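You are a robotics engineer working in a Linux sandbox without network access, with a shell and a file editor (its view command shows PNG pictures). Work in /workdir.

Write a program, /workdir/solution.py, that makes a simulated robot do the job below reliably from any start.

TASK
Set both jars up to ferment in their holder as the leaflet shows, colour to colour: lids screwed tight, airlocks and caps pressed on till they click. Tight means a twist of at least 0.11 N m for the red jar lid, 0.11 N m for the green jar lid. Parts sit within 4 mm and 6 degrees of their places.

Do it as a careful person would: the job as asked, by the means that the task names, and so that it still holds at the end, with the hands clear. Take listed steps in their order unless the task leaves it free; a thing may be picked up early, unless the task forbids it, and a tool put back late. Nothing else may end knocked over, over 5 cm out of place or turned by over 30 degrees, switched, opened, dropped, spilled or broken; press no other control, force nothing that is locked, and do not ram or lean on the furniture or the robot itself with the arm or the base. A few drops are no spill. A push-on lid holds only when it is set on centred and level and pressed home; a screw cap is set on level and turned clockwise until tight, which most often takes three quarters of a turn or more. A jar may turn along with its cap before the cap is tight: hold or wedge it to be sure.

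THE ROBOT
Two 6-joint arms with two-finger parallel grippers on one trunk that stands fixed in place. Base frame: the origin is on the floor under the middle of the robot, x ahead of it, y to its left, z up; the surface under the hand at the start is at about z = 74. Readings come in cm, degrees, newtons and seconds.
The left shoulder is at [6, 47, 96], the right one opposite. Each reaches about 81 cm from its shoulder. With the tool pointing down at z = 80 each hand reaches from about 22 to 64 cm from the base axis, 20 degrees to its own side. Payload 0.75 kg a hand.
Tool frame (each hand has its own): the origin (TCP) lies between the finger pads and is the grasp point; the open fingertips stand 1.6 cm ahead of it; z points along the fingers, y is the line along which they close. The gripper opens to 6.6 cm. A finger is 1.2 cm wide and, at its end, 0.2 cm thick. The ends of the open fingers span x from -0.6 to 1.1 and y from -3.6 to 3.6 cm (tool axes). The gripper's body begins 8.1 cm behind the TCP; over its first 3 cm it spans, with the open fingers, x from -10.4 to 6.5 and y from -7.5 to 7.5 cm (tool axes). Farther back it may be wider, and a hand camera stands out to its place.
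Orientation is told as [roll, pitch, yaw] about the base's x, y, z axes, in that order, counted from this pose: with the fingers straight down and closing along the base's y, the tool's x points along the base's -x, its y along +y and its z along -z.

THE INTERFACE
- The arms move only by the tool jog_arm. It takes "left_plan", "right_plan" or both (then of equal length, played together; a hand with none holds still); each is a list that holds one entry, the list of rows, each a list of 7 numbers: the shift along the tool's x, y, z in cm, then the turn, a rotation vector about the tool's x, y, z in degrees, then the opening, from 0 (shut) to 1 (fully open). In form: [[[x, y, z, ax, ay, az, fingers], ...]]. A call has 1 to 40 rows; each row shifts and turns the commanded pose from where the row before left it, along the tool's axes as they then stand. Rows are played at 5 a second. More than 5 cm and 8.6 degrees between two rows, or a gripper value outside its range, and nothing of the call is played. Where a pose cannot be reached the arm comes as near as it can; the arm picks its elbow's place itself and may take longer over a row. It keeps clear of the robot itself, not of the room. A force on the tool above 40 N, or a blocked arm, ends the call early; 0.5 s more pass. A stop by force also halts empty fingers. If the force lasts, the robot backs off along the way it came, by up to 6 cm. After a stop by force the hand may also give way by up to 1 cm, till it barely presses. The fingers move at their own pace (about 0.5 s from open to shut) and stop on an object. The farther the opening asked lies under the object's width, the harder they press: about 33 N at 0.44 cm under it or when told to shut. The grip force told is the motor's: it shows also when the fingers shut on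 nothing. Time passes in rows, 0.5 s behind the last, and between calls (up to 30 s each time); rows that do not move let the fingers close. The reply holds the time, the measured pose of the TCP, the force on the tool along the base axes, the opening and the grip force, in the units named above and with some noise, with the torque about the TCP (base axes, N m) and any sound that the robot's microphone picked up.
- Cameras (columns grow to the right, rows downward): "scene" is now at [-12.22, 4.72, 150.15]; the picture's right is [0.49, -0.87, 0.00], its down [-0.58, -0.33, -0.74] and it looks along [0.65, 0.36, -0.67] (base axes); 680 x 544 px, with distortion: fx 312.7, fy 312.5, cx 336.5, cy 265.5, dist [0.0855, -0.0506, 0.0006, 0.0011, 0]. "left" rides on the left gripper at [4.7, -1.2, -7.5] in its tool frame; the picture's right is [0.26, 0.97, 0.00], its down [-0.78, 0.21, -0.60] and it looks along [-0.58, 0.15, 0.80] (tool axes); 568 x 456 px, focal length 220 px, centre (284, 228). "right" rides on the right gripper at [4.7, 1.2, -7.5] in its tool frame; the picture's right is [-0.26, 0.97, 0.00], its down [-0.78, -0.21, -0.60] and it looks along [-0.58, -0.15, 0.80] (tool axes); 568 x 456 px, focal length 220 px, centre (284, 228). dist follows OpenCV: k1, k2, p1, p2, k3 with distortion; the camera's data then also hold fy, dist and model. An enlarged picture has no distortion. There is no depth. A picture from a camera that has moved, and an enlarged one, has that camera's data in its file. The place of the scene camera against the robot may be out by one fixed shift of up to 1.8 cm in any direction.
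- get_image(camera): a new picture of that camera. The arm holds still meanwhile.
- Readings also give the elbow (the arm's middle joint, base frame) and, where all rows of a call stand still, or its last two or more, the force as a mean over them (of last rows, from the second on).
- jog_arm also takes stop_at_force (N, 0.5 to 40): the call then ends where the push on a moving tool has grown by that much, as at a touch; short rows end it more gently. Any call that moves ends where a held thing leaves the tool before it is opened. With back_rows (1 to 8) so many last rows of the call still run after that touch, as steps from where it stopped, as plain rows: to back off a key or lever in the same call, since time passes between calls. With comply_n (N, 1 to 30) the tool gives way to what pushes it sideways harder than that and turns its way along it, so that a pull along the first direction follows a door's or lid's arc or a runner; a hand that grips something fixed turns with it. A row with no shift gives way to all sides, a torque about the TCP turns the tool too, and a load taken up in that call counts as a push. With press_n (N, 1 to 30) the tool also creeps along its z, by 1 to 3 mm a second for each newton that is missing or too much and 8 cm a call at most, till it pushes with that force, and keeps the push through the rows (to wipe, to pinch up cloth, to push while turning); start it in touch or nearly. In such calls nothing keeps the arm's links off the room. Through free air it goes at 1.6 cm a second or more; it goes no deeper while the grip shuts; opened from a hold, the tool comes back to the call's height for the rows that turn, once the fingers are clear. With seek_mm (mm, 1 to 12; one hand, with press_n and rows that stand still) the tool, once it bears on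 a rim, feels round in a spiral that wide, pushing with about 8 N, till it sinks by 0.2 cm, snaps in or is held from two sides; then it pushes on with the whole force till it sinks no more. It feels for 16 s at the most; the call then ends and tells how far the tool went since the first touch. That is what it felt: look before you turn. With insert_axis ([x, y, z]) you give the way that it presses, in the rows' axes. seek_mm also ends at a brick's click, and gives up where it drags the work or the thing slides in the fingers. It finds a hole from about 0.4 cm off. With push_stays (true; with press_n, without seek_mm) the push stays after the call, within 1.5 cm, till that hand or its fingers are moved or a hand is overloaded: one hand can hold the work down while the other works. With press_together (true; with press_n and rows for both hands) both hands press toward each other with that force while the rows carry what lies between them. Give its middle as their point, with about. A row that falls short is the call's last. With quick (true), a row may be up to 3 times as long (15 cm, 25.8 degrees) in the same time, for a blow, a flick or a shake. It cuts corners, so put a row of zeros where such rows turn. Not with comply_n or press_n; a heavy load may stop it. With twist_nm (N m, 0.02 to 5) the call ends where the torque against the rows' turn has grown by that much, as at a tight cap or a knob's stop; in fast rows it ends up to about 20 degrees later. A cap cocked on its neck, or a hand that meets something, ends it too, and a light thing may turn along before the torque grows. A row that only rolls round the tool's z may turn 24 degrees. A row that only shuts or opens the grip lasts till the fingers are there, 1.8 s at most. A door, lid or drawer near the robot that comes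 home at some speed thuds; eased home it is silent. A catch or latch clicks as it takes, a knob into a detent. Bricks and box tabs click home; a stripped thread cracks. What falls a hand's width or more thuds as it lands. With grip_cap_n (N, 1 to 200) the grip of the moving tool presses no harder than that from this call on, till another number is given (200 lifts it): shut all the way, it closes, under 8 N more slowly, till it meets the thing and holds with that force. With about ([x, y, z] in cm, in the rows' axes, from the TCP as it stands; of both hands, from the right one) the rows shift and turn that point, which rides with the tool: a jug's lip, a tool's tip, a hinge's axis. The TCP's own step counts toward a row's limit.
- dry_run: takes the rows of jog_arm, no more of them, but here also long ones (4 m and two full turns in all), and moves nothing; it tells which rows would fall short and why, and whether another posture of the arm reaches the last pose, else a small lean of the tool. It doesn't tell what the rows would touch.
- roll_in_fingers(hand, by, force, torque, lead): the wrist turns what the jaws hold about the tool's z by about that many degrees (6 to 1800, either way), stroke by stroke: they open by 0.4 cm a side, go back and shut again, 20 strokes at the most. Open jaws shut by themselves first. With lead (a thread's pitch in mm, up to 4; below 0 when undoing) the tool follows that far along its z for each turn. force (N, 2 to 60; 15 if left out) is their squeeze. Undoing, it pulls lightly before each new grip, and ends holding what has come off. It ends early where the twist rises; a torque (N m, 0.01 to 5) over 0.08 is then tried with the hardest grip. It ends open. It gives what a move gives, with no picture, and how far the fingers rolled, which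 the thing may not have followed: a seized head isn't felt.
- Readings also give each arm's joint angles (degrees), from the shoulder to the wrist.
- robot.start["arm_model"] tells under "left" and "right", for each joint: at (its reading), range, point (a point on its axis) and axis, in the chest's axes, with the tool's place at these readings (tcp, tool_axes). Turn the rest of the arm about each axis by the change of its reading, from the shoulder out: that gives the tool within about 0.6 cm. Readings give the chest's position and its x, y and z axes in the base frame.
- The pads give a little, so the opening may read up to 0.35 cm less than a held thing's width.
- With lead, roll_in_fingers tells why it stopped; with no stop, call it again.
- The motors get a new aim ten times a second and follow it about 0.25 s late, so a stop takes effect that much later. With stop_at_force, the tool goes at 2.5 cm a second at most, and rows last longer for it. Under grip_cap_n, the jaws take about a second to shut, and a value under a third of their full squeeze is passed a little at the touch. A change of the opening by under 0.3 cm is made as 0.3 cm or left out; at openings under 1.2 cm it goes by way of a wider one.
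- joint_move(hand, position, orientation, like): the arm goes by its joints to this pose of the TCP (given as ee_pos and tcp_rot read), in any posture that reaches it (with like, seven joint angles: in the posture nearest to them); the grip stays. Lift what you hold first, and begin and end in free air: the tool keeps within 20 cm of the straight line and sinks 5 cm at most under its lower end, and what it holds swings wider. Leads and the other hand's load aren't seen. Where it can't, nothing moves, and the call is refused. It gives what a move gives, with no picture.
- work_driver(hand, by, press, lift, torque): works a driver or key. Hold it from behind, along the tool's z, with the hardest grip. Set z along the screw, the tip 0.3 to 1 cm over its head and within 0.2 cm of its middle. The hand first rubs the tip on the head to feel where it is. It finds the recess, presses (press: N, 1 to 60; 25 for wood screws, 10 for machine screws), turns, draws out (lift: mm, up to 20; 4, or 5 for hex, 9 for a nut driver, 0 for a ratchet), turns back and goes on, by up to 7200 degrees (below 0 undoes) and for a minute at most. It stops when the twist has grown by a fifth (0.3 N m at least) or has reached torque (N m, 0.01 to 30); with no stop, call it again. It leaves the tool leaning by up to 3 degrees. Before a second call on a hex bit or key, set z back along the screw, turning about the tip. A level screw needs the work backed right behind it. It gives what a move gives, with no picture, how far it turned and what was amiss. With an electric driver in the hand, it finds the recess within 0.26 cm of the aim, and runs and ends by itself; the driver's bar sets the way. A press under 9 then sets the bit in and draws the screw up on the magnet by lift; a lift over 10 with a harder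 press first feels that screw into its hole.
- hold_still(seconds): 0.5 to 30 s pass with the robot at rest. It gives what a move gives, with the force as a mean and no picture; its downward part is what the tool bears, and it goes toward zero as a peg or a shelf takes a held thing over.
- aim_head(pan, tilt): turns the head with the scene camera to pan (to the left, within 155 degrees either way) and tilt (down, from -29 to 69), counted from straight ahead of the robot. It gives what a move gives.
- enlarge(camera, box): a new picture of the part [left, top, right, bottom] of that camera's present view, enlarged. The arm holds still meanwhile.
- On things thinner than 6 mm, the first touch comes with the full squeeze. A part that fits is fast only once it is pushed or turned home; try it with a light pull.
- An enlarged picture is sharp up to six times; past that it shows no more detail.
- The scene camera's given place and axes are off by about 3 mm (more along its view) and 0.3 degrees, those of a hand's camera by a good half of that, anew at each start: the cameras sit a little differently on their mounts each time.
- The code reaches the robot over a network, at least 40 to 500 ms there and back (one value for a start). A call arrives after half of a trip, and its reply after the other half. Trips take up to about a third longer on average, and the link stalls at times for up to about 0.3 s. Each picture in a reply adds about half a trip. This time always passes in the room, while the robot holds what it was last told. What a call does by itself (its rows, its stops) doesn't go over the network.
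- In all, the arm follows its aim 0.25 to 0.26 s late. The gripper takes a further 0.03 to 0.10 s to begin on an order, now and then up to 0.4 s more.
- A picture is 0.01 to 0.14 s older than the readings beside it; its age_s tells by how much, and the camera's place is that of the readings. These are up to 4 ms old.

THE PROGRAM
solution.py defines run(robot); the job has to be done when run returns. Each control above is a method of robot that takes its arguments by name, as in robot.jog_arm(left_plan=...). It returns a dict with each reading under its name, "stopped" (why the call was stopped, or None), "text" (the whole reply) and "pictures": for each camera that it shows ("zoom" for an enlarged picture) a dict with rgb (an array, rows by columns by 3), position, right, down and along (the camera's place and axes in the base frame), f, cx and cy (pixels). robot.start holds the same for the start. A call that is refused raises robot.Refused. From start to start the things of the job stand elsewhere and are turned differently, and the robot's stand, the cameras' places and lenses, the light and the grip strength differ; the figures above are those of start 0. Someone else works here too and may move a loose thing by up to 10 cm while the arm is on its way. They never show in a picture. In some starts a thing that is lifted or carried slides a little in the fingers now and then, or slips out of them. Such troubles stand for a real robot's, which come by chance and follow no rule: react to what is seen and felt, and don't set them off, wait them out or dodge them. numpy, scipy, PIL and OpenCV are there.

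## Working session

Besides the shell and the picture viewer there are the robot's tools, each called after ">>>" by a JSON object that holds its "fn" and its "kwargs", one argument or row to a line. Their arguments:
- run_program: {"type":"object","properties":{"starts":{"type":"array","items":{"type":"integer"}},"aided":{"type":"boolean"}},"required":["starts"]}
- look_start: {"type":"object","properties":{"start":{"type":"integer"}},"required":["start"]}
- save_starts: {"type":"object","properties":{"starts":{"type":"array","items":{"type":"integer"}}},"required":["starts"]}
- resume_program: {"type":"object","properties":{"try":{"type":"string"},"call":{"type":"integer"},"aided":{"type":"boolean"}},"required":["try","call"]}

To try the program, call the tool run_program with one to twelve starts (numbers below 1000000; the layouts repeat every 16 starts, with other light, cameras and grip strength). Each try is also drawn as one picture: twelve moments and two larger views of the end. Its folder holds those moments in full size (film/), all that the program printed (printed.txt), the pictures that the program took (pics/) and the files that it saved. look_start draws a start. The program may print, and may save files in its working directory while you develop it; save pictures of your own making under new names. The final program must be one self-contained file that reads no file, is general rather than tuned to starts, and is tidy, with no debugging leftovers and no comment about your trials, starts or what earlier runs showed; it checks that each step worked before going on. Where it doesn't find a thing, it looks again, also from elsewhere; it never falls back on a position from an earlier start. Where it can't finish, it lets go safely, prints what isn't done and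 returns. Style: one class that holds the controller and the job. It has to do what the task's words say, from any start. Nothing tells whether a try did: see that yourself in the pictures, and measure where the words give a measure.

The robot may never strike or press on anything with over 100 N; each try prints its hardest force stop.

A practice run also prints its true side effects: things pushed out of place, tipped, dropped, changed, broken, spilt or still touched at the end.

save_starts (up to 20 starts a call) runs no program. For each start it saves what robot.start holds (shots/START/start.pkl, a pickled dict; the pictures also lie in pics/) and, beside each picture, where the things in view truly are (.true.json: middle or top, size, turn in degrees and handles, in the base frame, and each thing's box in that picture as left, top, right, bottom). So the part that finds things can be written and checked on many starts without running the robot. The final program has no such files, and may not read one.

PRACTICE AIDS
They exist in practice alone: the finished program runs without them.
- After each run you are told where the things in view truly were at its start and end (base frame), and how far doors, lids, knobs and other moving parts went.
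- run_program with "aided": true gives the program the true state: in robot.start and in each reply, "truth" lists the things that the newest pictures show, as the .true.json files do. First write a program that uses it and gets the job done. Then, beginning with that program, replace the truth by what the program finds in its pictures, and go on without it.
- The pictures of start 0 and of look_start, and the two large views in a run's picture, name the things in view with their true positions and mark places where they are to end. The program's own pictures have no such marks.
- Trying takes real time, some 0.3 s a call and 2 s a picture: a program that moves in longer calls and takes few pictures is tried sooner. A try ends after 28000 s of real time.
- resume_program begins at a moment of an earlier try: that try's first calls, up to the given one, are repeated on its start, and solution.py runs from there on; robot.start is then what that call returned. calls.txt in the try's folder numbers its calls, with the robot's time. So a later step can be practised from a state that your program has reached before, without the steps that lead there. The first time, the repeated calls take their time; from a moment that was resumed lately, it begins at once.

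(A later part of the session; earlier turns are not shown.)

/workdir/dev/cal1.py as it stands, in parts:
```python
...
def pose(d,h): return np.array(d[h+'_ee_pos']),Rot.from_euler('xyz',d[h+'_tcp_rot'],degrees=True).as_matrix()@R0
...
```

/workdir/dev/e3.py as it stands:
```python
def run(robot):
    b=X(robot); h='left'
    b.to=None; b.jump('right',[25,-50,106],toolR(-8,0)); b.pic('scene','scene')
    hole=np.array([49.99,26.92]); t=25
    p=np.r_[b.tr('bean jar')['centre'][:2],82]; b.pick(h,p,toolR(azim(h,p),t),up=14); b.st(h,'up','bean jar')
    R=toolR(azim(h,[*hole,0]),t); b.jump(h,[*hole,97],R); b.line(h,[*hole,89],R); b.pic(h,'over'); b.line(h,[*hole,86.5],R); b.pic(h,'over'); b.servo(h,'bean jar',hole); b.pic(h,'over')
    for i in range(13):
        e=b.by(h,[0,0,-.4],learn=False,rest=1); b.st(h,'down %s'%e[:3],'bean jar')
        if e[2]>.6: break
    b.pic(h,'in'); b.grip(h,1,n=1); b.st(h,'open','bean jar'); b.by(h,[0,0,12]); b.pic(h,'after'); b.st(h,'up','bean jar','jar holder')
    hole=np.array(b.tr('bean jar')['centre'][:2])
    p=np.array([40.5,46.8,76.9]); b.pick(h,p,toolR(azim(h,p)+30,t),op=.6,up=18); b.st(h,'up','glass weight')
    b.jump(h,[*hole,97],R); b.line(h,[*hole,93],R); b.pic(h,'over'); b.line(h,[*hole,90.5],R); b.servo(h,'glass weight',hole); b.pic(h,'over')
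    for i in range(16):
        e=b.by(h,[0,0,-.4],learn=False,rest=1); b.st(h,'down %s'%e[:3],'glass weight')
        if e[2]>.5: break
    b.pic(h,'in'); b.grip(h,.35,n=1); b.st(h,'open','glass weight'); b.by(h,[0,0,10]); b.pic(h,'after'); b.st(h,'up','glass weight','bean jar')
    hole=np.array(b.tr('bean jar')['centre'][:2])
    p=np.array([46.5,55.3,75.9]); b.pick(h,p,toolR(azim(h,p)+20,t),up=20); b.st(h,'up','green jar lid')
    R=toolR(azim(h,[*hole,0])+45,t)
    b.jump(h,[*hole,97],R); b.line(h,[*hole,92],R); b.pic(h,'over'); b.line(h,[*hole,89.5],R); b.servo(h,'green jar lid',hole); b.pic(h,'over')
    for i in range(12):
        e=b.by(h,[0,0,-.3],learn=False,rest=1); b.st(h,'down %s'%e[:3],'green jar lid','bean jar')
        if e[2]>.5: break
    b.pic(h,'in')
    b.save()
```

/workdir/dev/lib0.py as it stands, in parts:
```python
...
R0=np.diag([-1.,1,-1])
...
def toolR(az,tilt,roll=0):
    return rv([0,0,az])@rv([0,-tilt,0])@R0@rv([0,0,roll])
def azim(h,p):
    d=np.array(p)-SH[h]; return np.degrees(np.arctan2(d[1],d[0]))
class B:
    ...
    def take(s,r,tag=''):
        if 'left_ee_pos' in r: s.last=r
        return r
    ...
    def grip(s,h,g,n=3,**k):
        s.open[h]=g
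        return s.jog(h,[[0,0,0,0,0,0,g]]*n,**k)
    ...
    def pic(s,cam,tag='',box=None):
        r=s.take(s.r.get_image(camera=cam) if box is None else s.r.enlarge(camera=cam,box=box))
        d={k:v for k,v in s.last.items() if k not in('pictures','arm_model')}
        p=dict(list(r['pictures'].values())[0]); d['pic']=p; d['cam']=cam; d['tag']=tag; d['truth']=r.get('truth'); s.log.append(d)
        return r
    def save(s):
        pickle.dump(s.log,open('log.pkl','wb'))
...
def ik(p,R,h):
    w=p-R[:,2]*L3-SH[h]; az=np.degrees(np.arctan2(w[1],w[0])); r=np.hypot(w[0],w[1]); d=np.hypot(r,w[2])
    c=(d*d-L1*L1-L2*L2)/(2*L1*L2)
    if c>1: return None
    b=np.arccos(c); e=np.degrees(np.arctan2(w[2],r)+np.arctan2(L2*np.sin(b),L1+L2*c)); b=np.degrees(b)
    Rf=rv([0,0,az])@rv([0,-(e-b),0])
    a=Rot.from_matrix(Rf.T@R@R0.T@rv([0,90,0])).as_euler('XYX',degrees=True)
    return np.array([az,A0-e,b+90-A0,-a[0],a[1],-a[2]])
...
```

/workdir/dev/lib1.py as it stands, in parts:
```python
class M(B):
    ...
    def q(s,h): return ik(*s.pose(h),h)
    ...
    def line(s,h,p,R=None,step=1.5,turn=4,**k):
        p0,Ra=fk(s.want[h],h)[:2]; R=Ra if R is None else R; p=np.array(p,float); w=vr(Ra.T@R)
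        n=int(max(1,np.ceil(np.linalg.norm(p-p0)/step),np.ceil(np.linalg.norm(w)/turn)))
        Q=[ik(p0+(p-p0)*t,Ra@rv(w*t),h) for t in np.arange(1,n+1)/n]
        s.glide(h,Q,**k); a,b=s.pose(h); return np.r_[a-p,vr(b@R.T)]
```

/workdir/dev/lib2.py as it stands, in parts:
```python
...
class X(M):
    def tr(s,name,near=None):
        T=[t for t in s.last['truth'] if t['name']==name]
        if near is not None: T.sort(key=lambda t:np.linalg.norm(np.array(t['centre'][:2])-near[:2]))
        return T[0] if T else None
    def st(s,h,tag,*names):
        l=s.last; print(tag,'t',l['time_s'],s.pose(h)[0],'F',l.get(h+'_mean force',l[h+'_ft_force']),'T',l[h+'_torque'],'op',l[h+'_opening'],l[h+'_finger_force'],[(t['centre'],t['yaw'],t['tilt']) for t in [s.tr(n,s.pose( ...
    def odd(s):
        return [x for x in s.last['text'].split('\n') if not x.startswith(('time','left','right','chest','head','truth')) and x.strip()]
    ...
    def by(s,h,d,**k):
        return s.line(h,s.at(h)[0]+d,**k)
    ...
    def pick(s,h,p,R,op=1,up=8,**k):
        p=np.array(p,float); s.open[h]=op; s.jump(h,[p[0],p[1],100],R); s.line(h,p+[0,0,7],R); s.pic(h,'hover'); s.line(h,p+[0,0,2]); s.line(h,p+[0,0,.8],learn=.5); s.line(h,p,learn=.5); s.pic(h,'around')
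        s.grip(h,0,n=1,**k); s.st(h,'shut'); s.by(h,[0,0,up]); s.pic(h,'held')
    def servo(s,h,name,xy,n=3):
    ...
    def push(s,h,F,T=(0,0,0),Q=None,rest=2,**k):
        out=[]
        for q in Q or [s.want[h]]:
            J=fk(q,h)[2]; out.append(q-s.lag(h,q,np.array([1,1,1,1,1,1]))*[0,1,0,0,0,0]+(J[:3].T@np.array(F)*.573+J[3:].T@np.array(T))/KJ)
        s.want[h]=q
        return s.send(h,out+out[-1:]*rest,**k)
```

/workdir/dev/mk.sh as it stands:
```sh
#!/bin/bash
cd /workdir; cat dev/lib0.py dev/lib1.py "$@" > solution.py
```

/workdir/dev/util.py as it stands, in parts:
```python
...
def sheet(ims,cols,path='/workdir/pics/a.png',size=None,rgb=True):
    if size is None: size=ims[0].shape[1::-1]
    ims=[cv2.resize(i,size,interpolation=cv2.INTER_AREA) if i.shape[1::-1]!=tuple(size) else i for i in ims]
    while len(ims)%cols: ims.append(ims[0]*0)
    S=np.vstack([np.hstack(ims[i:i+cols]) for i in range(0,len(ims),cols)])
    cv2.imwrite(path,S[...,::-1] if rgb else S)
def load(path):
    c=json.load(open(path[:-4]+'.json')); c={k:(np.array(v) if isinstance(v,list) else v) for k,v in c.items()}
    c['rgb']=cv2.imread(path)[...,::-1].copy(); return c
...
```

```bash
cd /workdir; head -42 runs/010_start0/printed.txt | cut -c1-190; cat > dev/sh.py <<'E'
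import sys; sys.path.insert(0,'dev')
from util import *
L=pickle.load(open(f'runs/{sys.argv[1]}/log.pkl','rb')); L=[d for d in L if 'pic' in d]
idx=eval(sys.argv[2]) if len(sys.argv)>2 else range(len(L)); ims=[]
for i in idx:
    im=cv2.resize(L[i]['pic']['rgb'],(568,456)); 
    if L[i]['cam']!='scene': im=im[::-1,::-1].copy()
    cv2.putText(im,f"{i} {L[i]['tag']}",(5,20),0,.7,(255,255,0),2); ims.append(im)
c=int(sys.argv[3]) if len(sys.argv)>3 else 4; w=min(568,1700//c)
sheet(ims,c,size=(w,w*456//568)); print([(i,d['tag']) for i,d in enumerate(L)])
E
python3 dev/sh.py 010_start0 '[1,2,3,4,6,8,10,13,15,17,18,21]'
```

```text
shut t 18.2 [56.44 54.33 81.97] F [-0.45, -0.12, 5.1] T [0.24, 0.38, 0.1] op 5.83 32.3 [] []
up t 21.4 [56.34 54.2  95.79] F [0.6, -0.5, -6.4] T [-0.01, -0.16, -0.02] op 5.83 33.0 [([56.4, 54.2, 93.5], 40.0, 0)] []
 servo [-0.11 -0.38  0.  ]
 servo [-0.01  0.02  0.  ]
down [ 0.11  0.22 -0.03] t 34.2 [49.99 26.76 86.07] F [-0.2, -0.3, -1.2] T [0.08, 0.14, 0.0] op 5.83 32.6 [([50.0, 26.9, 83.8], 7.0, 0)] []
down [0.13 0.2  0.03] t 35.5 [50.01 26.74 85.73] F [0.0, -0.5, -0.4] T [0.07, 0.11, 0.0] op 5.83 33.2 [([50.0, 26.9, 83.5], 7.0, 0)] []
down [0.12 0.19 0.01] t 37.0 [50.   26.73 85.31] F [1.3, 0.1, -1.4] T [0.1, 0.09, -0.04] op 5.83 33.2 [([50.0, 26.9, 83.1], 7.0, 0)] []
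down [0.14 0.17 0.03] t 38.3 [50.02 26.71 84.93] F [1.4, -1.0, -1.2] T [0.06, 0.12, 0.02] op 5.83 32.9 [([50.0, 26.9, 82.7], 7.0, 0)] []
down [0.15 0.19 0.11] t 39.7 [50.03 26.73 84.61] F [0.3, -0.4, 0.0] T [0.07, 0.18, 0.05] op 5.83 33.1 [([50.1, 26.9, 82.3], 7.0, 0)] []
down [0.17 0.2  0.1 ] t 41.1 [50.05 26.74 84.2 ] F [1.5, -0.9, -0.6] T [0.11, 0.14, -0.04] op 5.83 33.4 [([50.1, 26.9, 81.9], 7.0, 0)] []
down [0.18 0.17 0.07] t 42.5 [50.06 26.71 83.77] F [1.5, -0.1, -0.5] T [0.06, 0.14, -0.04] op 5.83 32.7 [([50.1, 26.9, 81.5], 7.0, 0)] []
down [0.17 0.15 0.03] t 43.9 [50.05 26.69 83.33] F [1.2, 0.2, -1.3] T [0.07, 0.09, -0.01] op 5.83 33.1 [([50.1, 26.9, 81.1], 7.0, 0)] []
down [0.18 0.18 0.03] t 45.3 [50.06 26.72 82.93] F [1.4, -0.9, -1.3] T [0.05, 0.12, 0.02] op 5.83 32.5 [([50.1, 26.9, 80.7], 7.0, 0)] []
down [0.17 0.17 0.26] t 46.7 [50.05 26.71 82.76] F [-2.6, 1.8, 3.7] T [0.11, 0.42, 0.02] op 5.83 33.1 [([50.1, 26.9, 80.6], 7.0, 0)] []
down [0.34 0.08 0.64] t 48.1 [50.22 26.62 82.74] F [-4.2, 2.9, 11.1] T [-0.04, 0.48, -0.03] op 5.83 32.8 [([50.2, 26.8, 80.6], 7.0, 0)] []
open t 50.5 [50.17 26.62 82.75] F [-2.68, 0.94, 1.25] T [-0.03, -0.11, 0.0] op 6.6 0.0 [([50.2, 26.8, 80.6], 7.0, 0)] []
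up t 53.1 [50.04 26.66 94.68] F [0.4, 0.8, -3.2] T [-0.08, -0.05, 0.0] op 6.6 0.0 [([50.2, 26.8, 80.6], 7.0, 0), ([44.6, 27.2, 75.5], -4.0, 0)] []
shut t 67.3 [40.87 46.83 77.05] F [-2.67, 0.33, 2.77] T [0.09, 0.03, 0.14] op 1.32 33.4 [] []
up t 70.8 [40.43 46.95 94.91] F [0.0, -0.3, -3.1] T [-0.03, -0.12, -0.04] op 1.32 33.4 [([40.2, 46.8, 93.2], 113.0, 1)] []
 servo [ 0.2 -0.4  0. ]
 servo [0.1 0.  0. ]
 servo [0.  0.2 0. ]
down [-0.05  0.07 -0.16] t 87.8 [50.45 26.67 89.94] F [-0.2, 1.5, 2.1] T [0.07, 0.13, 0.04] op 1.32 33.1 [([50.2, 26.9, 88.3], 58.0, 1)] []
down [-0.05 -0.07  0.  ] t 89.3 [50.45 26.53 89.7 ] F [1.5, -0.3, 2.2] T [0.05, 0.11, -0.01] op 1.32 33.2 [([50.2, 26.8, 88.0], 58.0, 1)] []
down [ 0.01  0.01 -0.03] t 90.6 [50.51 26.61 89.27] F [0.0, -1.6, 2.0] T [0.03, 0.11, 0.0] op 1.32 33.1 [([50.3, 26.9, 87.6], 58.0, 1)] []
down [0.05 0.01 0.  ] t 92.0 [50.55 26.61 88.9 ] F [1.6, -0.1, 1.6] T [0.02, 0.16, 0.01] op 1.32 33.2 [([50.3, 26.9, 87.2], 58.0, 1)] []
down [ 0.02  0.04 -0.09] t 93.4 [50.52 26.64 88.41] F [1.3, 0.4, 1.1] T [0.05, 0.18, -0.02] op 1.32 33.0 [([50.2, 26.9, 86.7], 58.0, 1)] []
down [ 0.07 -0.02  0.01] t 94.8 [50.57 26.58 88.11] F [0.9, 0.0, 1.5] T [0.08, 0.1, -0.06] op 1.32 32.9 [([50.3, 26.8, 86.4], 58.0, 1)] []
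down [ 0.06 -0.04  0.08] t 96.1 [50.56 26.56 87.78] F [0.6, 0.1, 1.5] T [0.06, 0.12, -0.03] op 1.32 32.8 [([50.3, 26.8, 86.1], 58.0, 1)] []
down [0.   0.04 0.02] t 97.5 [50.5  26.64 87.32] F [0.9, -0.8, 1.1] T [0.07, 0.17, -0.01] op 1.32 32.6 [([50.2, 26.9, 85.6], 58.0, 1)] []
down [0.04 0.03 0.04] t 98.8 [50.54 26.63 86.94] F [1.5, -0.1, 0.9] T [0.03, 0.14, -0.04] op 1.32 32.9 [([50.3, 26.9, 85.3], 58.0, 1)] []
down [0.1  0.01 0.07] t 100.2 [50.6  26.61 86.57] F [-0.5, -1.1, 1.1] T [0.04, 0.12, 0.01] op 1.32 32.9 [([50.3, 26.9, 84.9], 58.0, 1)] []
down [0.05 0.   0.14] t 101.6 [50.55 26.6  86.24] F [0.1, 0.8, 3.6] T [0.07, 0.1, 0.04] op 1.32 32.8 [([50.3, 26.9, 84.6], 58.0, 1)] []
down [ 0.17 -0.08  0.43] t 102.9 [50.67 26.52 86.13] F [-0.3, 0.3, 4.7] T [0.13, 0.06, 0.0] op 1.32 33.0 [([50.4, 26.8, 84.5], 58.0, 1)] []
down [ 0.21 -0.1   0.81] t 104.3 [50.71 26.5  86.11] F [-6.3, 2.6, 16.7] T [0.35, 0.48, -0.02] op 1.32 32.7 [([50.4, 26.8, 84.5], 58.0, 0)] []
open t 111.4 [50.82 26.4  86.41] F [1.09, -0.46, 3.83] T [0.05, 0.11, 0.02] op 1.92 0.0 [([50.3, 26.8, 84.5], 59.0, 0)] []
up t 113.8 [50.53 26.54 95.35] F [-0.2, -0.7, -3.3] T [-0.02, -0.13, -0.04] op 2.33 0.2 [([50.1, 26.9, 84.4], 60.0, 0), ([50.1, 26.9, 80.5], 7.0, 0)] []
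shut t 128.4 [46.91 55.12 76.  ] F [-2.93, 0.0, 2.86] T [0.05, 0.04, -0.01] op 5.64 32.5 [] []
up t 132.2 [46.55 54.96 95.94] F [-0.6, -0.3, -3.1] T [0.05, -0.13, -0.03] op 5.64 33.1 [([46.4, 54.9, 95.3], 165.0, 1)] []
 servo [ 0.1 -0.2  0. ]
 servo [0.  0.2 0. ]
 servo [0. 0. 0.]
[(0, 'scene'), (1, 'hover'), (2, 'around'), (3, 'held'), (4, 'over'), (5, 'over'), (6, 'over'), (7, 'in'), (8, 'after'), (9, 'hover'), (10, 'around'), (11, 'held'), (12, 'over'), (13, 'over'), (14, 'in'), (15, 'after'), (16, 'hover'), (17, 'around'), (18, 'held'), (19, 'over'), (20, 'over'), (21, 'in')]
```

View /workdir/pics/a.png

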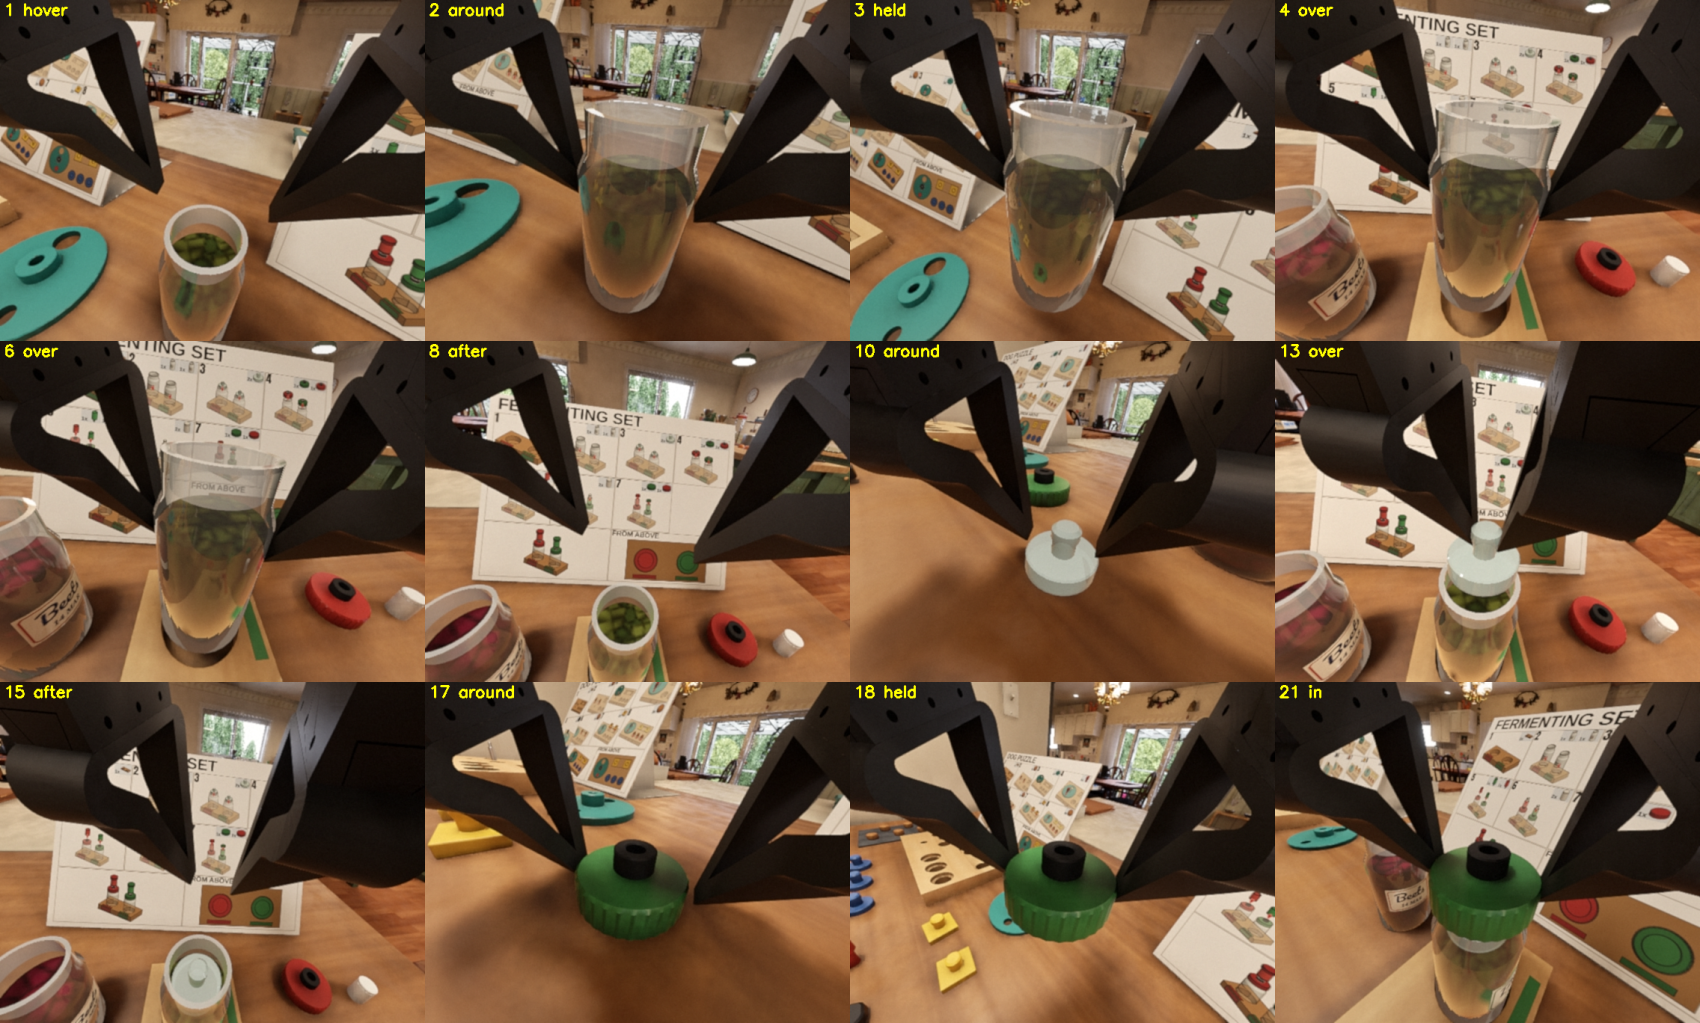

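```bash
cd /workdir
python3 - <<'E'
s=open('/workdir/dev/e3.py').read()
s=s.replace("b.st(h,'down %s'%e[:3],'bean jar')","pass").replace("b.st(h,'down %s'%e[:3],'glass weight')","pass").replace("b.st(h,'down %s'%e[:3],'green jar lid','bean jar')","pass").replace("b.pic(h,","(h,").replace("    b.save()\n","")
s+='''    P=b.pose(h)[0]; az=azim(h,[*hole,0]); N=('green jar lid','bean jar'); b.pic('scene')
    print('=====')
    for stroke in range(6):
        b.want[h]=ik(P,toolR(az+45,t),h); b.push(h,[0,0,-4]); b.st(h,'start',*N)
        for a in range(45,-45,-15):
            b.push(h,[0,0,-4],Q=[ik(P,toolR(az+a-d,t),h) for d in(5,10,15)]); b.st(h,'a %d'%(a-15),*N)
        b.push(h,[0,0,0]); b.grip(h,1,n=1); b.by(h,[0,0,3],learn=False); b.st(h,'open',*N)
        b.line(h,P+[0,0,3],toolR(az+45,t),learn=False); P[2]=b.tr(N[0])['centre'][2]+.55; b.line(h,P+[0,0,.7],learn=.5); b.line(h,P,learn=.5); b.grip(h,0,n=1)
    b.grip(h,1,n=1); b.by(h,[0,0,5]); b.pic(h,'end')
    b.save()
'''
open('/workdir/dev/e4.py','w').write(s)
s=open('/workdir/dev/lib2.py').read()
s=s.replace("s.pic(h,'hover');","").replace("; s.pic(h,'around')","").replace("; s.pic(h,'held')","")
open('/workdir/dev/lib2.py','w').write(s)
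E
dev/mk.sh dev/lib2.py dev/e4.py
```

```text
(no output)
```

>>> {"fn": "run_program", "kwargs": {
  "starts": [0],
  "aided": true
}}

```text
start 0: the program ran to its end; ended at 319 s after 171 calls; force stops 0; side effects: none; picture: runs/011_start0/film.png
truly, at the start (base frame, cm): jar holder middle [44.5, 27.3, 75.5], turned -4.0 degrees; beet jar middle [51.8, 39.1, 79.7], turned -13.0 degrees; glass weight middle [32.9, 43.2, 75.4], turned 143.0 degrees; airlock float middle [38.7, 13.2, 75.6], turned 77.0 degrees; bean jar middle [56.4, 54.3, 79.7], turned 40.0 degrees; glass weight middle [40.5, 46.8, 75.4], turned 112.0 degrees; airlock float middle [49.3, 4.3, 75.6], turned -167.0 degrees; red jar lid middle [51.3, 11.2, 75.4], turned -27.0 degrees; red airlock middle [42.4, -5.7, 75.6], turned -78.0 degrees; red airlock cap middle [28.0, 31.7, 74.6], turned 139.0 degrees; green jar lid middle [46.5, 55.3, 75.4], turned 165.0 degrees; green airlock middle [26.2, 18.7, 75.6], turned 67.0 degrees; green airlock cap middle [30.4, 5.5, 74.6], turned 119.0 degrees; drying block middle [40.1, 2.3, 75.0], turned -71.0 degrees; square slider middle [41.0, 66.5, 75.5], turned -96.0 degrees; hub nut middle [31.5, 68.0, 74.8], turned 0.0 degrees
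truly, at the end (base frame, cm): jar holder middle [44.5, 27.3, 75.5], turned -4.0 degrees; beet jar middle [51.8, 39.1, 79.7], turned -13.0 degrees; glass weight middle [32.9, 43.2, 75.4], turned 143.0 degrees; airlock float middle [38.7, 13.2, 75.6], turned 77.0 degrees; bean jar middle [49.9, 27.0, 80.5], turned -4.0 degrees; airlock float middle [49.3, 4.3, 75.6], turned -167.0 degrees; red jar lid middle [51.3, 11.2, 75.4], turned -27.0 degrees; red airlock middle [42.4, -5.7, 75.6], turned -78.0 degrees; red airlock cap middle [28.0, 31.7, 74.6], turned 139.0 degrees; green jar lid middle [49.9, 27.0, 86.5], turned -28.0 degrees; green airlock middle [26.2, 18.7, 75.6], turned 67.0 degrees; green airlock cap middle [30.4, 5.5, 74.6], turned 119.0 degrees; leaflet middle [71.0, 26.3, 87.3], turned -98.0 degrees; drying block middle [40.1, 2.3, 75.0], turned -71.0 degrees; square slider middle [41.0, 66.5, 75.5], turned -96.0 degrees

start t 259.8 [50.29 26.83 87.13] F [0.97, 0.78, 4.63] T [-0.1, -0.31, -0.14] op 5.62 32.5 [([50.0, 26.9, 86.7], 153.0, 0), ([50.0, 26.9, 80.6], 5.0, 0)] []
a 30 t 261.8 [50.4  26.73 87.15] F [2.05, -1.28, 10.17] T [-0.05, 0.04, -0.01] op 5.62 32.6 [([50.0, 26.9, 86.7], 139.0, 0), ([50.0, 26.9, 80.6], 5.0, 0)] []
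a 15 t 263.8 [50.42 26.64 87.13] F [1.93, -2.03, 9.97] T [-0.02, 0.1, 0.04] op 5.62 33.3 [([50.0, 26.9, 86.6], 123.0, 0), ([50.0, 26.9, 80.6], 5.0, 0)] []
a 0 t 265.7 [50.36 26.61 87.12] F [3.71, -2.52, 9.56] T [0.11, 0.17, 0.05] op 5.62 32.7 [([50.0, 26.9, 86.6], 108.0, 0), ([50.0, 26.9, 80.5], 5.0, 0)] []
a -15 t 267.7 [50.14 26.63 87.12] F [-0.54, -1.28, 3.01] T [-0.01, 0.02, 0.02] op 5.62 32.7 [([49.8, 27.0, 86.6], 92.0, 0), ([49.9, 27.0, 80.6], 4.0, 0)] []
a -30 t 269.7 [50.04 26.61 87.1 ] F [-2.4, -1.65, 2.81] T [-0.15, -0.19, 0.06] op 5.62 33.2 [([49.8, 27.1, 86.6], 77.0, 0), ([49.9, 27.0, 80.6], 4.0, 1)] []
a -45 t 271.7 [50.03 26.62 87.06] F [-3.56, -1.82, 3.63] T [-0.09, -0.2, 0.09] op 5.62 32.0 [([49.9, 27.1, 86.6], 62.0, 1), ([49.9, 27.0, 80.6], 4.0, 1)] []
open t 276.2 [50.52 26.51 90.38] F [-0.1, -0.3, -2.2] T [-0.03, -0.12, 0.07] op 6.6 0.1 [([49.9, 27.0, 86.6], 62.0, 0), ([49.9, 27.0, 80.5], 4.0, 0)] []
start t 288.1 [50.26 26.84 87.1 ] F [-1.54, 2.6, 4.19] T [-0.18, -0.27, -0.05] op 5.64 33.0 [([49.9, 26.9, 86.6], 62.0, 0), ([49.9, 26.9, 80.6], 5.0, 0)] []
a 30 t 290.2 [50.37 26.73 87.08] F [0.18, -0.08, 11.08] T [-0.13, -0.05, 0.02] op 5.64 33.2 [([50.0, 26.9, 86.6], 48.0, 0), ([49.9, 26.9, 80.6], 4.0, 0)] []
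a 15 t 292.1 [50.45 26.63 87.08] F [2.15, -1.12, 10.39] T [0.04, 0.06, -0.01] op 5.64 33.0 [([50.0, 26.9, 86.6], 33.0, 1), ([50.0, 26.9, 80.6], 4.0, 1)] []
a 0 t 294.1 [50.38 26.61 87.05] F [2.35, -1.89, 9.4] T [-0.05, 0.09, -0.01] op 5.64 32.7 [([50.0, 27.0, 86.5], 17.0, 0), ([50.0, 27.0, 80.6], 3.0, 0)] []
a -15 t 296.1 [50.18 26.67 87.06] F [-0.61, -1.44, 2.75] T [-0.08, -0.1, 0.03] op 5.64 33.2 [([49.8, 27.1, 86.5], 2.0, 0), ([49.9, 27.0, 80.6], 3.0, 0)] []
a -30 t 298.1 [50.11 26.62 87.03] F [-3.75, -1.27, 4.02] T [0.0, -0.07, 0.16] op 5.64 32.7 [([49.9, 27.1, 86.5], -13.0, 1), ([49.9, 27.0, 80.6], 2.0, 1)] []
a -45 t 300.2 [50.05 26.6  86.98] F [-3.79, -1.93, 3.97] T [-0.01, -0.09, 0.18] op 5.64 32.6 [([49.9, 27.1, 86.5], -28.0, 1), ([49.9, 27.0, 80.6], -4.0, 1)] []
open t 305.0 [50.57 26.54 90.37] F [-0.2, -0.4, -2.8] T [-0.03, -0.1, 0.05] op 6.6 0.0 [([49.9, 27.0, 86.5], -28.0, 0), ([49.9, 27.0, 80.5], -4.0, 0)] []
```

```bash
cd /workdir; sed -n '/=====/,$p' runs/011_start0/printed.txt | cut -c1-190
```

```text
=====
start t 146.9 [50.07 26.63 87.57] F [-2.18, 2.39, 10.13] T [-0.06, -0.4, -0.08] op 5.62 33.0 [([50.2, 26.9, 87.1], 155.0, 0), ([50.1, 26.9, 80.6], 7.0, 0)] []
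a 30 t 149.0 [50.17 26.56 87.59] F [0.06, -0.95, 12.51] T [-0.05, 0.2, 0.02] op 5.62 32.8 [([50.2, 26.8, 87.1], 140.0, 1), ([50.2, 26.9, 80.6], 7.0, 1)] []
a 15 t 150.9 [50.21 26.6  87.59] F [-0.1, -0.66, 12.36] T [-0.02, 0.15, 0.01] op 5.62 32.7 [([50.2, 26.8, 87.1], 125.0, 1), ([50.2, 26.9, 80.6], 7.0, 1)] []
a 0 t 152.9 [50.23 26.65 87.58] F [1.44, -0.8, 11.27] T [0.01, 0.01, -0.01] op 5.62 33.4 [([50.3, 26.8, 87.0], 110.0, 1), ([50.2, 26.9, 80.6], 7.0, 1)] []
a -15 t 154.9 [50.07 26.73 87.55] F [-1.88, 0.49, 5.22] T [-0.28, -0.2, 0.01] op 5.62 32.8 [([50.1, 26.8, 87.0], 94.0, 1), ([50.1, 26.9, 80.6], 7.0, 0)] []
a -30 t 156.9 [50.06 26.76 87.52] F [-2.66, 0.62, 5.5] T [-0.26, -0.17, 0.06] op 5.62 32.3 [([50.1, 26.8, 87.0], 79.0, 1), ([50.1, 26.9, 80.6], 7.0, 1)] []
a -45 t 158.8 [50.03 26.8  87.47] F [-3.02, 0.27, 5.23] T [-0.12, 0.11, 0.05] op 5.62 32.8 [([50.0, 26.9, 87.0], 64.0, 1), ([50.1, 26.9, 80.6], 7.0, 0)] []
open t 163.6 [50.41 26.55 90.84] F [-0.6, 0.4, -2.7] T [-0.04, -0.13, 0.07] op 6.6 0.1 [([50.1, 26.9, 87.0], 64.0, 0), ([50.1, 26.9, 80.5], 7.0, 0)] []
start t 175.3 [50.2  26.77 87.45] F [-0.6, 1.1, 8.67] T [0.29, -0.16, -0.14] op 5.64 32.8 [([50.1, 26.9, 87.0], 64.0, 0), ([50.1, 26.9, 80.5], 7.0, 0)] []
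a 30 t 177.3 [50.3  26.71 87.46] F [2.01, -1.26, 10.33] T [0.25, -0.1, 0.07] op 5.64 33.2 [([50.2, 26.9, 87.0], 49.0, 0), ([50.1, 26.9, 80.6], 7.0, 0)] []
a 15 t 179.3 [50.35 26.66 87.47] F [2.41, -1.87, 9.85] T [0.08, -0.12, 0.02] op 5.64 33.3 [([50.2, 26.9, 86.9], 35.0, 0), ([50.2, 26.9, 80.6], 7.0, 0)] []
a 0 t 181.2 [50.32 26.67 87.45] F [2.7, -1.82, 10.08] T [-0.14, 0.08, 0.0] op 5.64 32.5 [([50.2, 26.9, 86.9], 19.0, 0), ([50.2, 26.9, 80.6], 6.0, 0)] []
a -15 t 183.2 [50.04 26.77 87.43] F [-1.09, 0.08, 2.98] T [-0.2, -0.32, 0.05] op 5.64 32.5 [([50.0, 27.0, 86.9], 4.0, 0), ([50.0, 27.0, 80.6], 9.0, 0)] []
a -30 t 185.2 [49.99 26.78 87.41] F [-2.69, -0.42, 4.05] T [-0.11, -0.07, 0.06] op 5.64 33.0 [([49.9, 27.0, 86.9], -11.0, 0), ([50.0, 27.0, 80.6], 8.0, 0)] []
a -45 t 187.2 [50.04 26.76 87.34] F [-3.18, -0.63, 4.03] T [-0.23, -0.13, 0.06] op 5.64 32.5 [([50.0, 27.0, 86.9], -26.0, 0), ([50.0, 27.0, 80.5], 8.0, 0)] []
open t 191.6 [50.5  26.51 90.78] F [0.1, 0.2, -2.9] T [-0.08, -0.12, 0.06] op 6.6 0.0 [([50.0, 27.0, 86.9], -26.0, 0), ([50.0, 27.0, 80.5], 9.0, 0)] []
start t 203.6 [50.27 26.77 87.41] F [-0.25, 2.4, 7.68] T [-0.13, -0.41, -0.07] op 5.64 33.1 [([50.1, 26.9, 86.9], -26.0, 0), ([50.0, 26.9, 80.6], 9.0, 0)] []
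a 30 t 205.6 [50.33 26.64 87.42] F [3.29, -1.4, 10.17] T [-0.14, 0.07, 0.08] op 5.64 32.9 [([50.1, 26.8, 86.9], -40.0, 1), ([50.0, 26.9, 80.6], 9.0, 1)] []
a 15 t 207.6 [50.37 26.61 87.41] F [2.65, -1.76, 9.58] T [-0.15, 0.07, 0.01] op 5.64 32.8 [([50.1, 26.9, 86.9], -56.0, 1), ([50.1, 26.9, 80.6], 8.0, 1)] []
a 0 t 209.6 [50.33 26.55 87.41] F [2.77, -1.99, 8.78] T [-0.35, -0.09, -0.01] op 5.64 32.9 [([50.1, 26.8, 86.8], -71.0, 1), ([50.1, 26.9, 80.6], 8.0, 1)] []
a -15 t 211.5 [50.08 26.69 87.42] F [-2.03, -0.69, 3.92] T [-0.08, 0.06, 0.04] op 5.64 33.3 [([49.9, 27.0, 86.8], -86.0, 1), ([50.0, 27.0, 80.6], 8.0, 1)] []
a -30 t 213.6 [49.98 26.71 87.35] F [-2.88, -0.8, 4.15] T [-0.1, -0.07, 0.02] op 5.64 33.2 [([49.8, 27.0, 86.8], -102.0, 1), ([49.9, 27.0, 80.6], 8.0, 1)] []
a -45 t 215.6 [50.05 26.68 87.32] F [-3.25, -0.94, 3.89] T [-0.08, -0.07, 0.12] op 5.64 33.8 [([50.0, 27.0, 86.8], -116.0, 0), ([50.0, 27.0, 80.6], 8.0, 0)] []
open t 220.1 [50.46 26.55 90.7 ] F [-1.3, 1.1, -2.7] T [-0.05, -0.15, 0.04] op 6.6 0.1 [([50.0, 27.0, 86.8], -117.0, 0), ([50.0, 27.0, 80.5], 8.0, 0)] []
start t 231.7 [50.28 26.86 87.25] F [0.0, 2.11, 3.94] T [-0.05, -0.31, -0.05] op 5.64 33.1 [([50.0, 27.0, 86.8], -116.0, 0), ([50.0, 27.0, 80.6], 8.0, 0)] []
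a 30 t 233.8 [50.35 26.77 87.24] F [2.03, -1.17, 10.47] T [-0.05, 0.12, 0.09] op 5.64 32.7 [([50.0, 27.0, 86.8], -131.0, 0), ([50.0, 27.0, 80.6], 8.0, 0)] []
a 15 t 235.7 [50.38 26.69 87.23] F [2.22, -1.87, 10.23] T [-0.05, 0.09, 0.04] op 5.64 33.1 [([50.1, 27.0, 86.7], -146.0, 0), ([50.1, 27.0, 80.6], 7.0, 0)] []
a 0 t 237.7 [50.34 26.68 87.21] F [3.14, -1.81, 9.69] T [0.08, 0.13, 0.01] op 5.64 32.3 [([50.1, 27.0, 86.7], -162.0, 0), ([50.0, 27.0, 80.5], 7.0, 0)] []
a -15 t 239.7 [50.13 26.68 87.24] F [-1.79, -0.83, 3.51] T [0.01, -0.17, 0.02] op 5.64 33.0 [([49.9, 27.0, 86.7], -177.0, 1), ([49.9, 27.0, 80.6], 5.0, 1)] []
a -30 t 241.8 [50.09 26.67 87.21] F [-1.97, -1.97, 3.4] T [-0.24, -0.12, 0.05] op 5.64 33.3 [([49.9, 27.0, 86.7], 168.0, 1), ([49.9, 27.0, 80.6], 5.0, 1)] []
a -45 t 243.8 [50.05 26.64 87.16] F [-4.01, -0.9, 5.17] T [0.02, -0.08, 0.06] op 5.64 33.2 [([49.9, 27.0, 86.7], 153.0, 1), ([49.9, 27.0, 80.6], 5.0, 1)] []
open t 248.2 [50.46 26.64 90.58] F [-0.3, -1.2, -2.7] T [-0.04, -0.11, 0.03] op 6.6 0.0 [([50.0, 26.9, 86.7], 153.0, 0), ([50.0, 26.9, 80.5], 6.0, 0)] []
start t 259.8 [50.29 26.83 87.13] F [0.97, 0.78, 4.63] T [-0.1, -0.31, -0.14] op 5.62 32.5 [([50.0, 26.9, 86.7], 153.0, 0), ([50.0, 26.9, 80.6], 5.0, 0)] []
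a 30 t 261.8 [50.4  26.73 87.15] F [2.05, -1.28, 10.17] T [-0.05, 0.04, -0.01] op 5.62 32.6 [([50.0, 26.9, 86.7], 139.0, 0), ([50.0, 26.9, 80.6], 5.0, 0)] []
a 15 t 263.8 [50.42 26.64 87.13] F [1.93, -2.03, 9.97] T [-0.02, 0.1, 0.04] op 5.62 33.3 [([50.0, 26.9, 86.6], 123.0, 0), ([50.0, 26.9, 80.6], 5.0, 0)] []
a 0 t 265.7 [50.36 26.61 87.12] F [3.71, -2.52, 9.56] T [0.11, 0.17, 0.05] op 5.62 32.7 [([50.0, 26.9, 86.6], 108.0, 0), ([50.0, 26.9, 80.5], 5.0, 0)] []
a -15 t 267.7 [50.14 26.63 87.12] F [-0.54, -1.28, 3.01] T [-0.01, 0.02, 0.02] op 5.62 32.7 [([49.8, 27.0, 86.6], 92.0, 0), ([49.9, 27.0, 80.6], 4.0, 0)] []
a -30 t 269.7 [50.04 26.61 87.1 ] F [-2.4, -1.65, 2.81] T [-0.15, -0.19, 0.06] op 5.62 33.2 [([49.8, 27.1, 86.6], 77.0, 0), ([49.9, 27.0, 80.6], 4.0, 1)] []
a -45 t 271.7 [50.03 26.62 87.06] F [-3.56, -1.82, 3.63] T [-0.09, -0.2, 0.09] op 5.62 32.0 [([49.9, 27.1, 86.6], 62.0, 1), ([49.9, 27.0, 80.6], 4.0, 1)] []
open t 276.2 [50.52 26.51 90.38] F [-0.1, -0.3, -2.2] T [-0.03, -0.12, 0.07] op 6.6 0.1 [([49.9, 27.0, 86.6], 62.0, 0), ([49.9, 27.0, 80.5], 4.0, 0)] []
start t 288.1 [50.26 26.84 87.1 ] F [-1.54, 2.6, 4.19] T [-0.18, -0.27, -0.05] op 5.64 33.0 [([49.9, 26.9, 86.6], 62.0, 0), ([49.9, 26.9, 80.6], 5.0, 0)] []
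a 30 t 290.2 [50.37 26.73 87.08] F [0.18, -0.08, 11.08] T [-0.13, -0.05, 0.02] op 5.64 33.2 [([50.0, 26.9, 86.6], 48.0, 0), ([49.9, 26.9, 80.6], 4.0, 0)] []
a 15 t 292.1 [50.45 26.63 87.08] F [2.15, -1.12, 10.39] T [0.04, 0.06, -0.01] op 5.64 33.0 [([50.0, 26.9, 86.6], 33.0, 1), ([50.0, 26.9, 80.6], 4.0, 1)] []
a 0 t 294.1 [50.38 26.61 87.05] F [2.35, -1.89, 9.4] T [-0.05, 0.09, -0.01] op 5.64 32.7 [([50.0, 27.0, 86.5], 17.0, 0), ([50.0, 27.0, 80.6], 3.0, 0)] []
a -15 t 296.1 [50.18 26.67 87.06] F [-0.61, -1.44, 2.75] T [-0.08, -0.1, 0.03] op 5.64 33.2 [([49.8, 27.1, 86.5], 2.0, 0), ([49.9, 27.0, 80.6], 3.0, 0)] []
a -30 t 298.1 [50.11 26.62 87.03] F [-3.75, -1.27, 4.02] T [0.0, -0.07, 0.16] op 5.64 32.7 [([49.9, 27.1, 86.5], -13.0, 1), ([49.9, 27.0, 80.6], 2.0, 1)] []
a -45 t 300.2 [50.05 26.6  86.98] F [-3.79, -1.93, 3.97] T [-0.01, -0.09, 0.18] op 5.64 32.6 [([49.9, 27.1, 86.5], -28.0, 1), ([49.9, 27.0, 80.6], -4.0, 1)] []
open t 305.0 [50.57 26.54 90.37] F [-0.2, -0.4, -2.8] T [-0.03, -0.1, 0.05] op 6.6 0.0 [([49.9, 27.0, 86.5], -28.0, 0), ([49.9, 27.0, 80.5], -4.0, 0)] []
```

```bash
cd /workdir
cat >> dev/lib2.py <<'E'
    def sync(s,h,p=None,R=None):
        if p is None: p,R=s.pose(h)
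        e=Rot.from_matrix(R@R0).as_euler('xyz',degrees=True)
        s.take(s.r.joint_move(hand=h,position=[*map(float,p)],orientation=[*map(float,e)])); s.aim[h]=s.want[h]=ik(np.array(p,float),R,h)
E
cat > dev/e5.py <<'E'
def run(robot):
    b=X(robot); h='left'; t=25; b.sync(h); b.pic('scene')
    hole=np.array([49.99,26.92]); P=np.array([50.15,26.75,87.05]); az=azim(h,[*hole,0]); N=('green jar lid','bean jar')
    def st(tag):
        l=b.last; a,j=b.tr(N[0]),b.tr(N[1]); print(tag,b.pose(h)[0],'F',l[h+'_mean force'],'Tz',l[h+'_torque'][2],'lid z',a['centre'][2],'lid',a['yaw'],'jar',j['yaw'],'rel',(a['yaw']-j['yaw']+180)%360-180,'dq',(b.q(h)-b.aim[h])[3:],b.odd())
    for F in (4,10,20,30):
        b.line(h,P+[0,0,3],toolR(az+45,t),learn=False); b.line(h,P+[0,0,.7],learn=.5); b.line(h,P,learn=.5); b.grip(h,0,n=1)
        b.push(h,[0,0,-F]); st('start %d'%F)
        for a in range(45,-15,-10):
            b.push(h,[0,0,-F],Q=[ik(P,toolR(az+a-d,t),h) for d in(3.3,6.7,10)]); st('a %d'%(a-10))
        b.push(h,[0,0,0]); st('rel'); b.grip(h,1,n=1); b.by(h,[0,0,3],learn=False,rest=2); st('open')
    b.pic(h,'end'); print(b.last['truth'][0]); print(b.tr(N[0]))
    b.save()
E
dev/mk.sh dev/lib2.py dev/e5.py; tail -3 runs/011_start0/calls.txt
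```

```text
169 316.6 s jog_arm
170 318.4 s jog_arm
171 318.9 s get_image
```

>>> {"fn": "resume_program", "kwargs": {
  "try": "011_start0",
  "call": 170,
  "aided": true
}}

```text
start 0: the program ran to its end; ended at 429 s after 59 calls; force stops 0; side effects: none; picture: runs/012_start0/film.png
truly, at the start (base frame, cm): jar holder middle [44.5, 27.3, 75.5], turned -4.0 degrees; beet jar middle [51.8, 39.1, 79.7], turned -13.0 degrees; glass weight middle [32.9, 43.2, 75.4], turned 143.0 degrees; airlock float middle [38.7, 13.2, 75.6], turned 77.0 degrees; bean jar middle [56.4, 54.3, 79.7], turned 40.0 degrees; glass weight middle [40.5, 46.8, 75.4], turned 112.0 degrees; airlock float middle [49.3, 4.3, 75.6], turned -167.0 degrees; red jar lid middle [51.3, 11.2, 75.4], turned -27.0 degrees; red airlock middle [42.4, -5.7, 75.6], turned -78.0 degrees; red airlock cap middle [28.0, 31.7, 74.6], turned 139.0 degrees; green jar lid middle [46.5, 55.3, 75.4], turned 165.0 degrees; green airlock middle [26.2, 18.7, 75.6], turned 67.0 degrees; green airlock cap middle [30.4, 5.5, 74.6], turned 119.0 degrees; drying block middle [40.1, 2.3, 75.0], turned -71.0 degrees; square slider middle [41.0, 66.5, 75.5], turned -96.0 degrees; hub nut middle [31.5, 68.0, 74.8], turned 0.0 degrees
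truly, at the end (base frame, cm): jar holder middle [45.3, 26.7, 75.5], turned -6.0 degrees; beet jar middle [51.8, 39.1, 79.7], turned -13.0 degrees; glass weight middle [32.9, 43.2, 75.4], turned 143.0 degrees; airlock float middle [38.7, 13.2, 75.6], turned 77.0 degrees; bean jar middle [50.8, 26.2, 80.5], turned 128.0 degrees; glass weight middle [50.7, 26.2, 84.4], turned 177.0 degrees; airlock float middle [49.3, 4.3, 75.6], turned -167.0 degrees; red jar lid middle [51.3, 11.2, 75.4], turned -27.0 degrees; red airlock middle [42.4, -5.7, 75.6], turned -78.0 degrees; red airlock cap middle [28.0, 31.7, 74.6], turned 139.0 degrees; green jar lid middle [50.8, 26.2, 86.5], turned 96.0 degrees; green airlock middle [26.2, 18.7, 75.6], turned 67.0 degrees; green airlock cap middle [30.4, 5.5, 74.6], turned 119.0 degrees; leaflet middle [71.0, 26.3, 87.3], turned -98.0 degrees; drying block middle [40.1, 2.3, 75.0], turned -71.0 degrees; square slider middle [41.0, 66.5, 75.5], turned -96.0 degrees
 []
start 20 [49.82 26.91 86.9 ] F [11.82, 1.06, 27.64] Tz -0.21 lid z 86.5 lid -144.0 jar -112.0 rel -32.0 dq [-2.72 -0.71 -0.67] []
a 35 [49.75 26.98 86.73] F [13.26, -3.24, 25.58] Tz 0.56 lid z 86.5 lid -148.0 jar -116.0 rel -32.0 dq [-1.52 -0.43  2.34] []
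a 25 [49.74 26.92 86.72] F [12.08, -4.1, 25.06] Tz 0.51 lid z 86.5 lid -159.0 jar -126.0 rel -33.0 dq [-1.06 -0.69  2.24] []
a 15 [49.74 26.96 86.72] F [12.47, -5.35, 24.54] Tz 0.47 lid z 86.5 lid -169.0 jar -137.0 rel -32.0 dq [-0.37 -1.22  1.98] []
a 5 [49.7  26.9  86.72] F [11.59, -6.53, 23.77] Tz 0.39 lid z 86.5 lid 180.0 jar -148.0 rel -32.0 dq [-0.71 -1.28  2.86] []
a -5 [49.71 26.97 86.72] F [10.84, -6.81, 23.98] Tz 0.4 lid z 86.6 lid 169.0 jar -159.0 rel -32.0 dq [ 0.41 -1.47  2.1 ] []
a -15 [49.51 27.08 86.75] F [5.25, -4.94, 20.6] Tz 0.4 lid z 86.6 lid 158.0 jar -170.0 rel -32.0 dq [ 0.99 -1.96  1.38] []
rel [49.72 27.01 86.75] F [-4.15, 0.94, 4.83] Tz 0.01 lid z 86.6 lid 158.0 jar -170.0 rel -32.0 dq [ 0.14  0.03 -0.1 ] []
open [50.22 26.78 90.02] F [-0.38, 0.3, -3.19] Tz 0.02 lid z 86.5 lid 157.0 jar -170.0 rel -33.0 dq [ 0.33 -0.57 -0.62] []
start 30 [48.7  26.62 85.98] F [10.46, 0.53, 25.62] Tz -0.18 lid z 86.7 lid 160.0 jar -168.0 rel -32.0 dq [-1.94 -1.05 -0.25] []
a 35 [48.52 26.75 85.43] F [10.56, -3.64, 25.05] Tz 0.18 lid z 86.7 lid 150.0 jar -178.0 rel -32.0 dq [-1.48 -0.67  1.31] []
a 25 [48.37 26.93 84.92] F [9.96, -5.96, 22.25] Tz 0.32 lid z 86.7 lid 142.0 jar 174.0 rel -32.0 dq [-0.51 -1.22  1.78] []
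a 15 [48.45 27.18 84.92] F [9.74, -5.92, 22.29] Tz 0.42 lid z 86.7 lid 131.0 jar 163.0 rel -32.0 dq [ 0.12 -1.04  1.58] []
a 5 [48.51 27.37 84.91] F [9.18, -6.3, 21.87] Tz 0.28 lid z 86.7 lid 119.0 jar 151.0 rel -32.0 dq [-0.09 -1.19  1.89] []
a -5 [48.58 27.67 84.91] F [7.55, -4.4, 19.41] Tz 0.32 lid z 86.7 lid 107.0 jar 139.0 rel -32.0 dq [ 0.41 -1.51  1.29] []
a -15 [48.45 27.97 84.9 ] F [4.07, -3.1, 17.37] Tz 0.48 lid z 86.7 lid 96.0 jar 128.0 rel -32.0 dq [ 0.54 -1.96  1.96] []
rel [49.42 27.34 85.56] F [-4.29, 1.94, 0.26] Tz -0.06 lid z 87.4 lid 96.0 jar 129.0 rel -33.0 dq [-0.53  0.59  0.27] []
open [50.19 26.71 89.99] F [-0.27, 0.02, -3.13] Tz 0.04 lid z 86.5 lid 96.0 jar 128.0 rel -32.0 dq [ 0.56 -0.48 -0.75] []
{'name': 'jar holder', 'centre': [45.3, 26.7, 75.5], 'size': [21.0, 10.0, 3.0], 'yaw': -6.0, 'tilt': 0, 'foot_top_z': [74.0, 77.0]}
{'name': 'green jar lid', 'centre': [50.8, 26.2, 86.5], 'size': [5.9, 5.9, 2.9], 'yaw': 96.0, 'tilt': 0, 'foot_top_z': [85.0, 87.9]}
```

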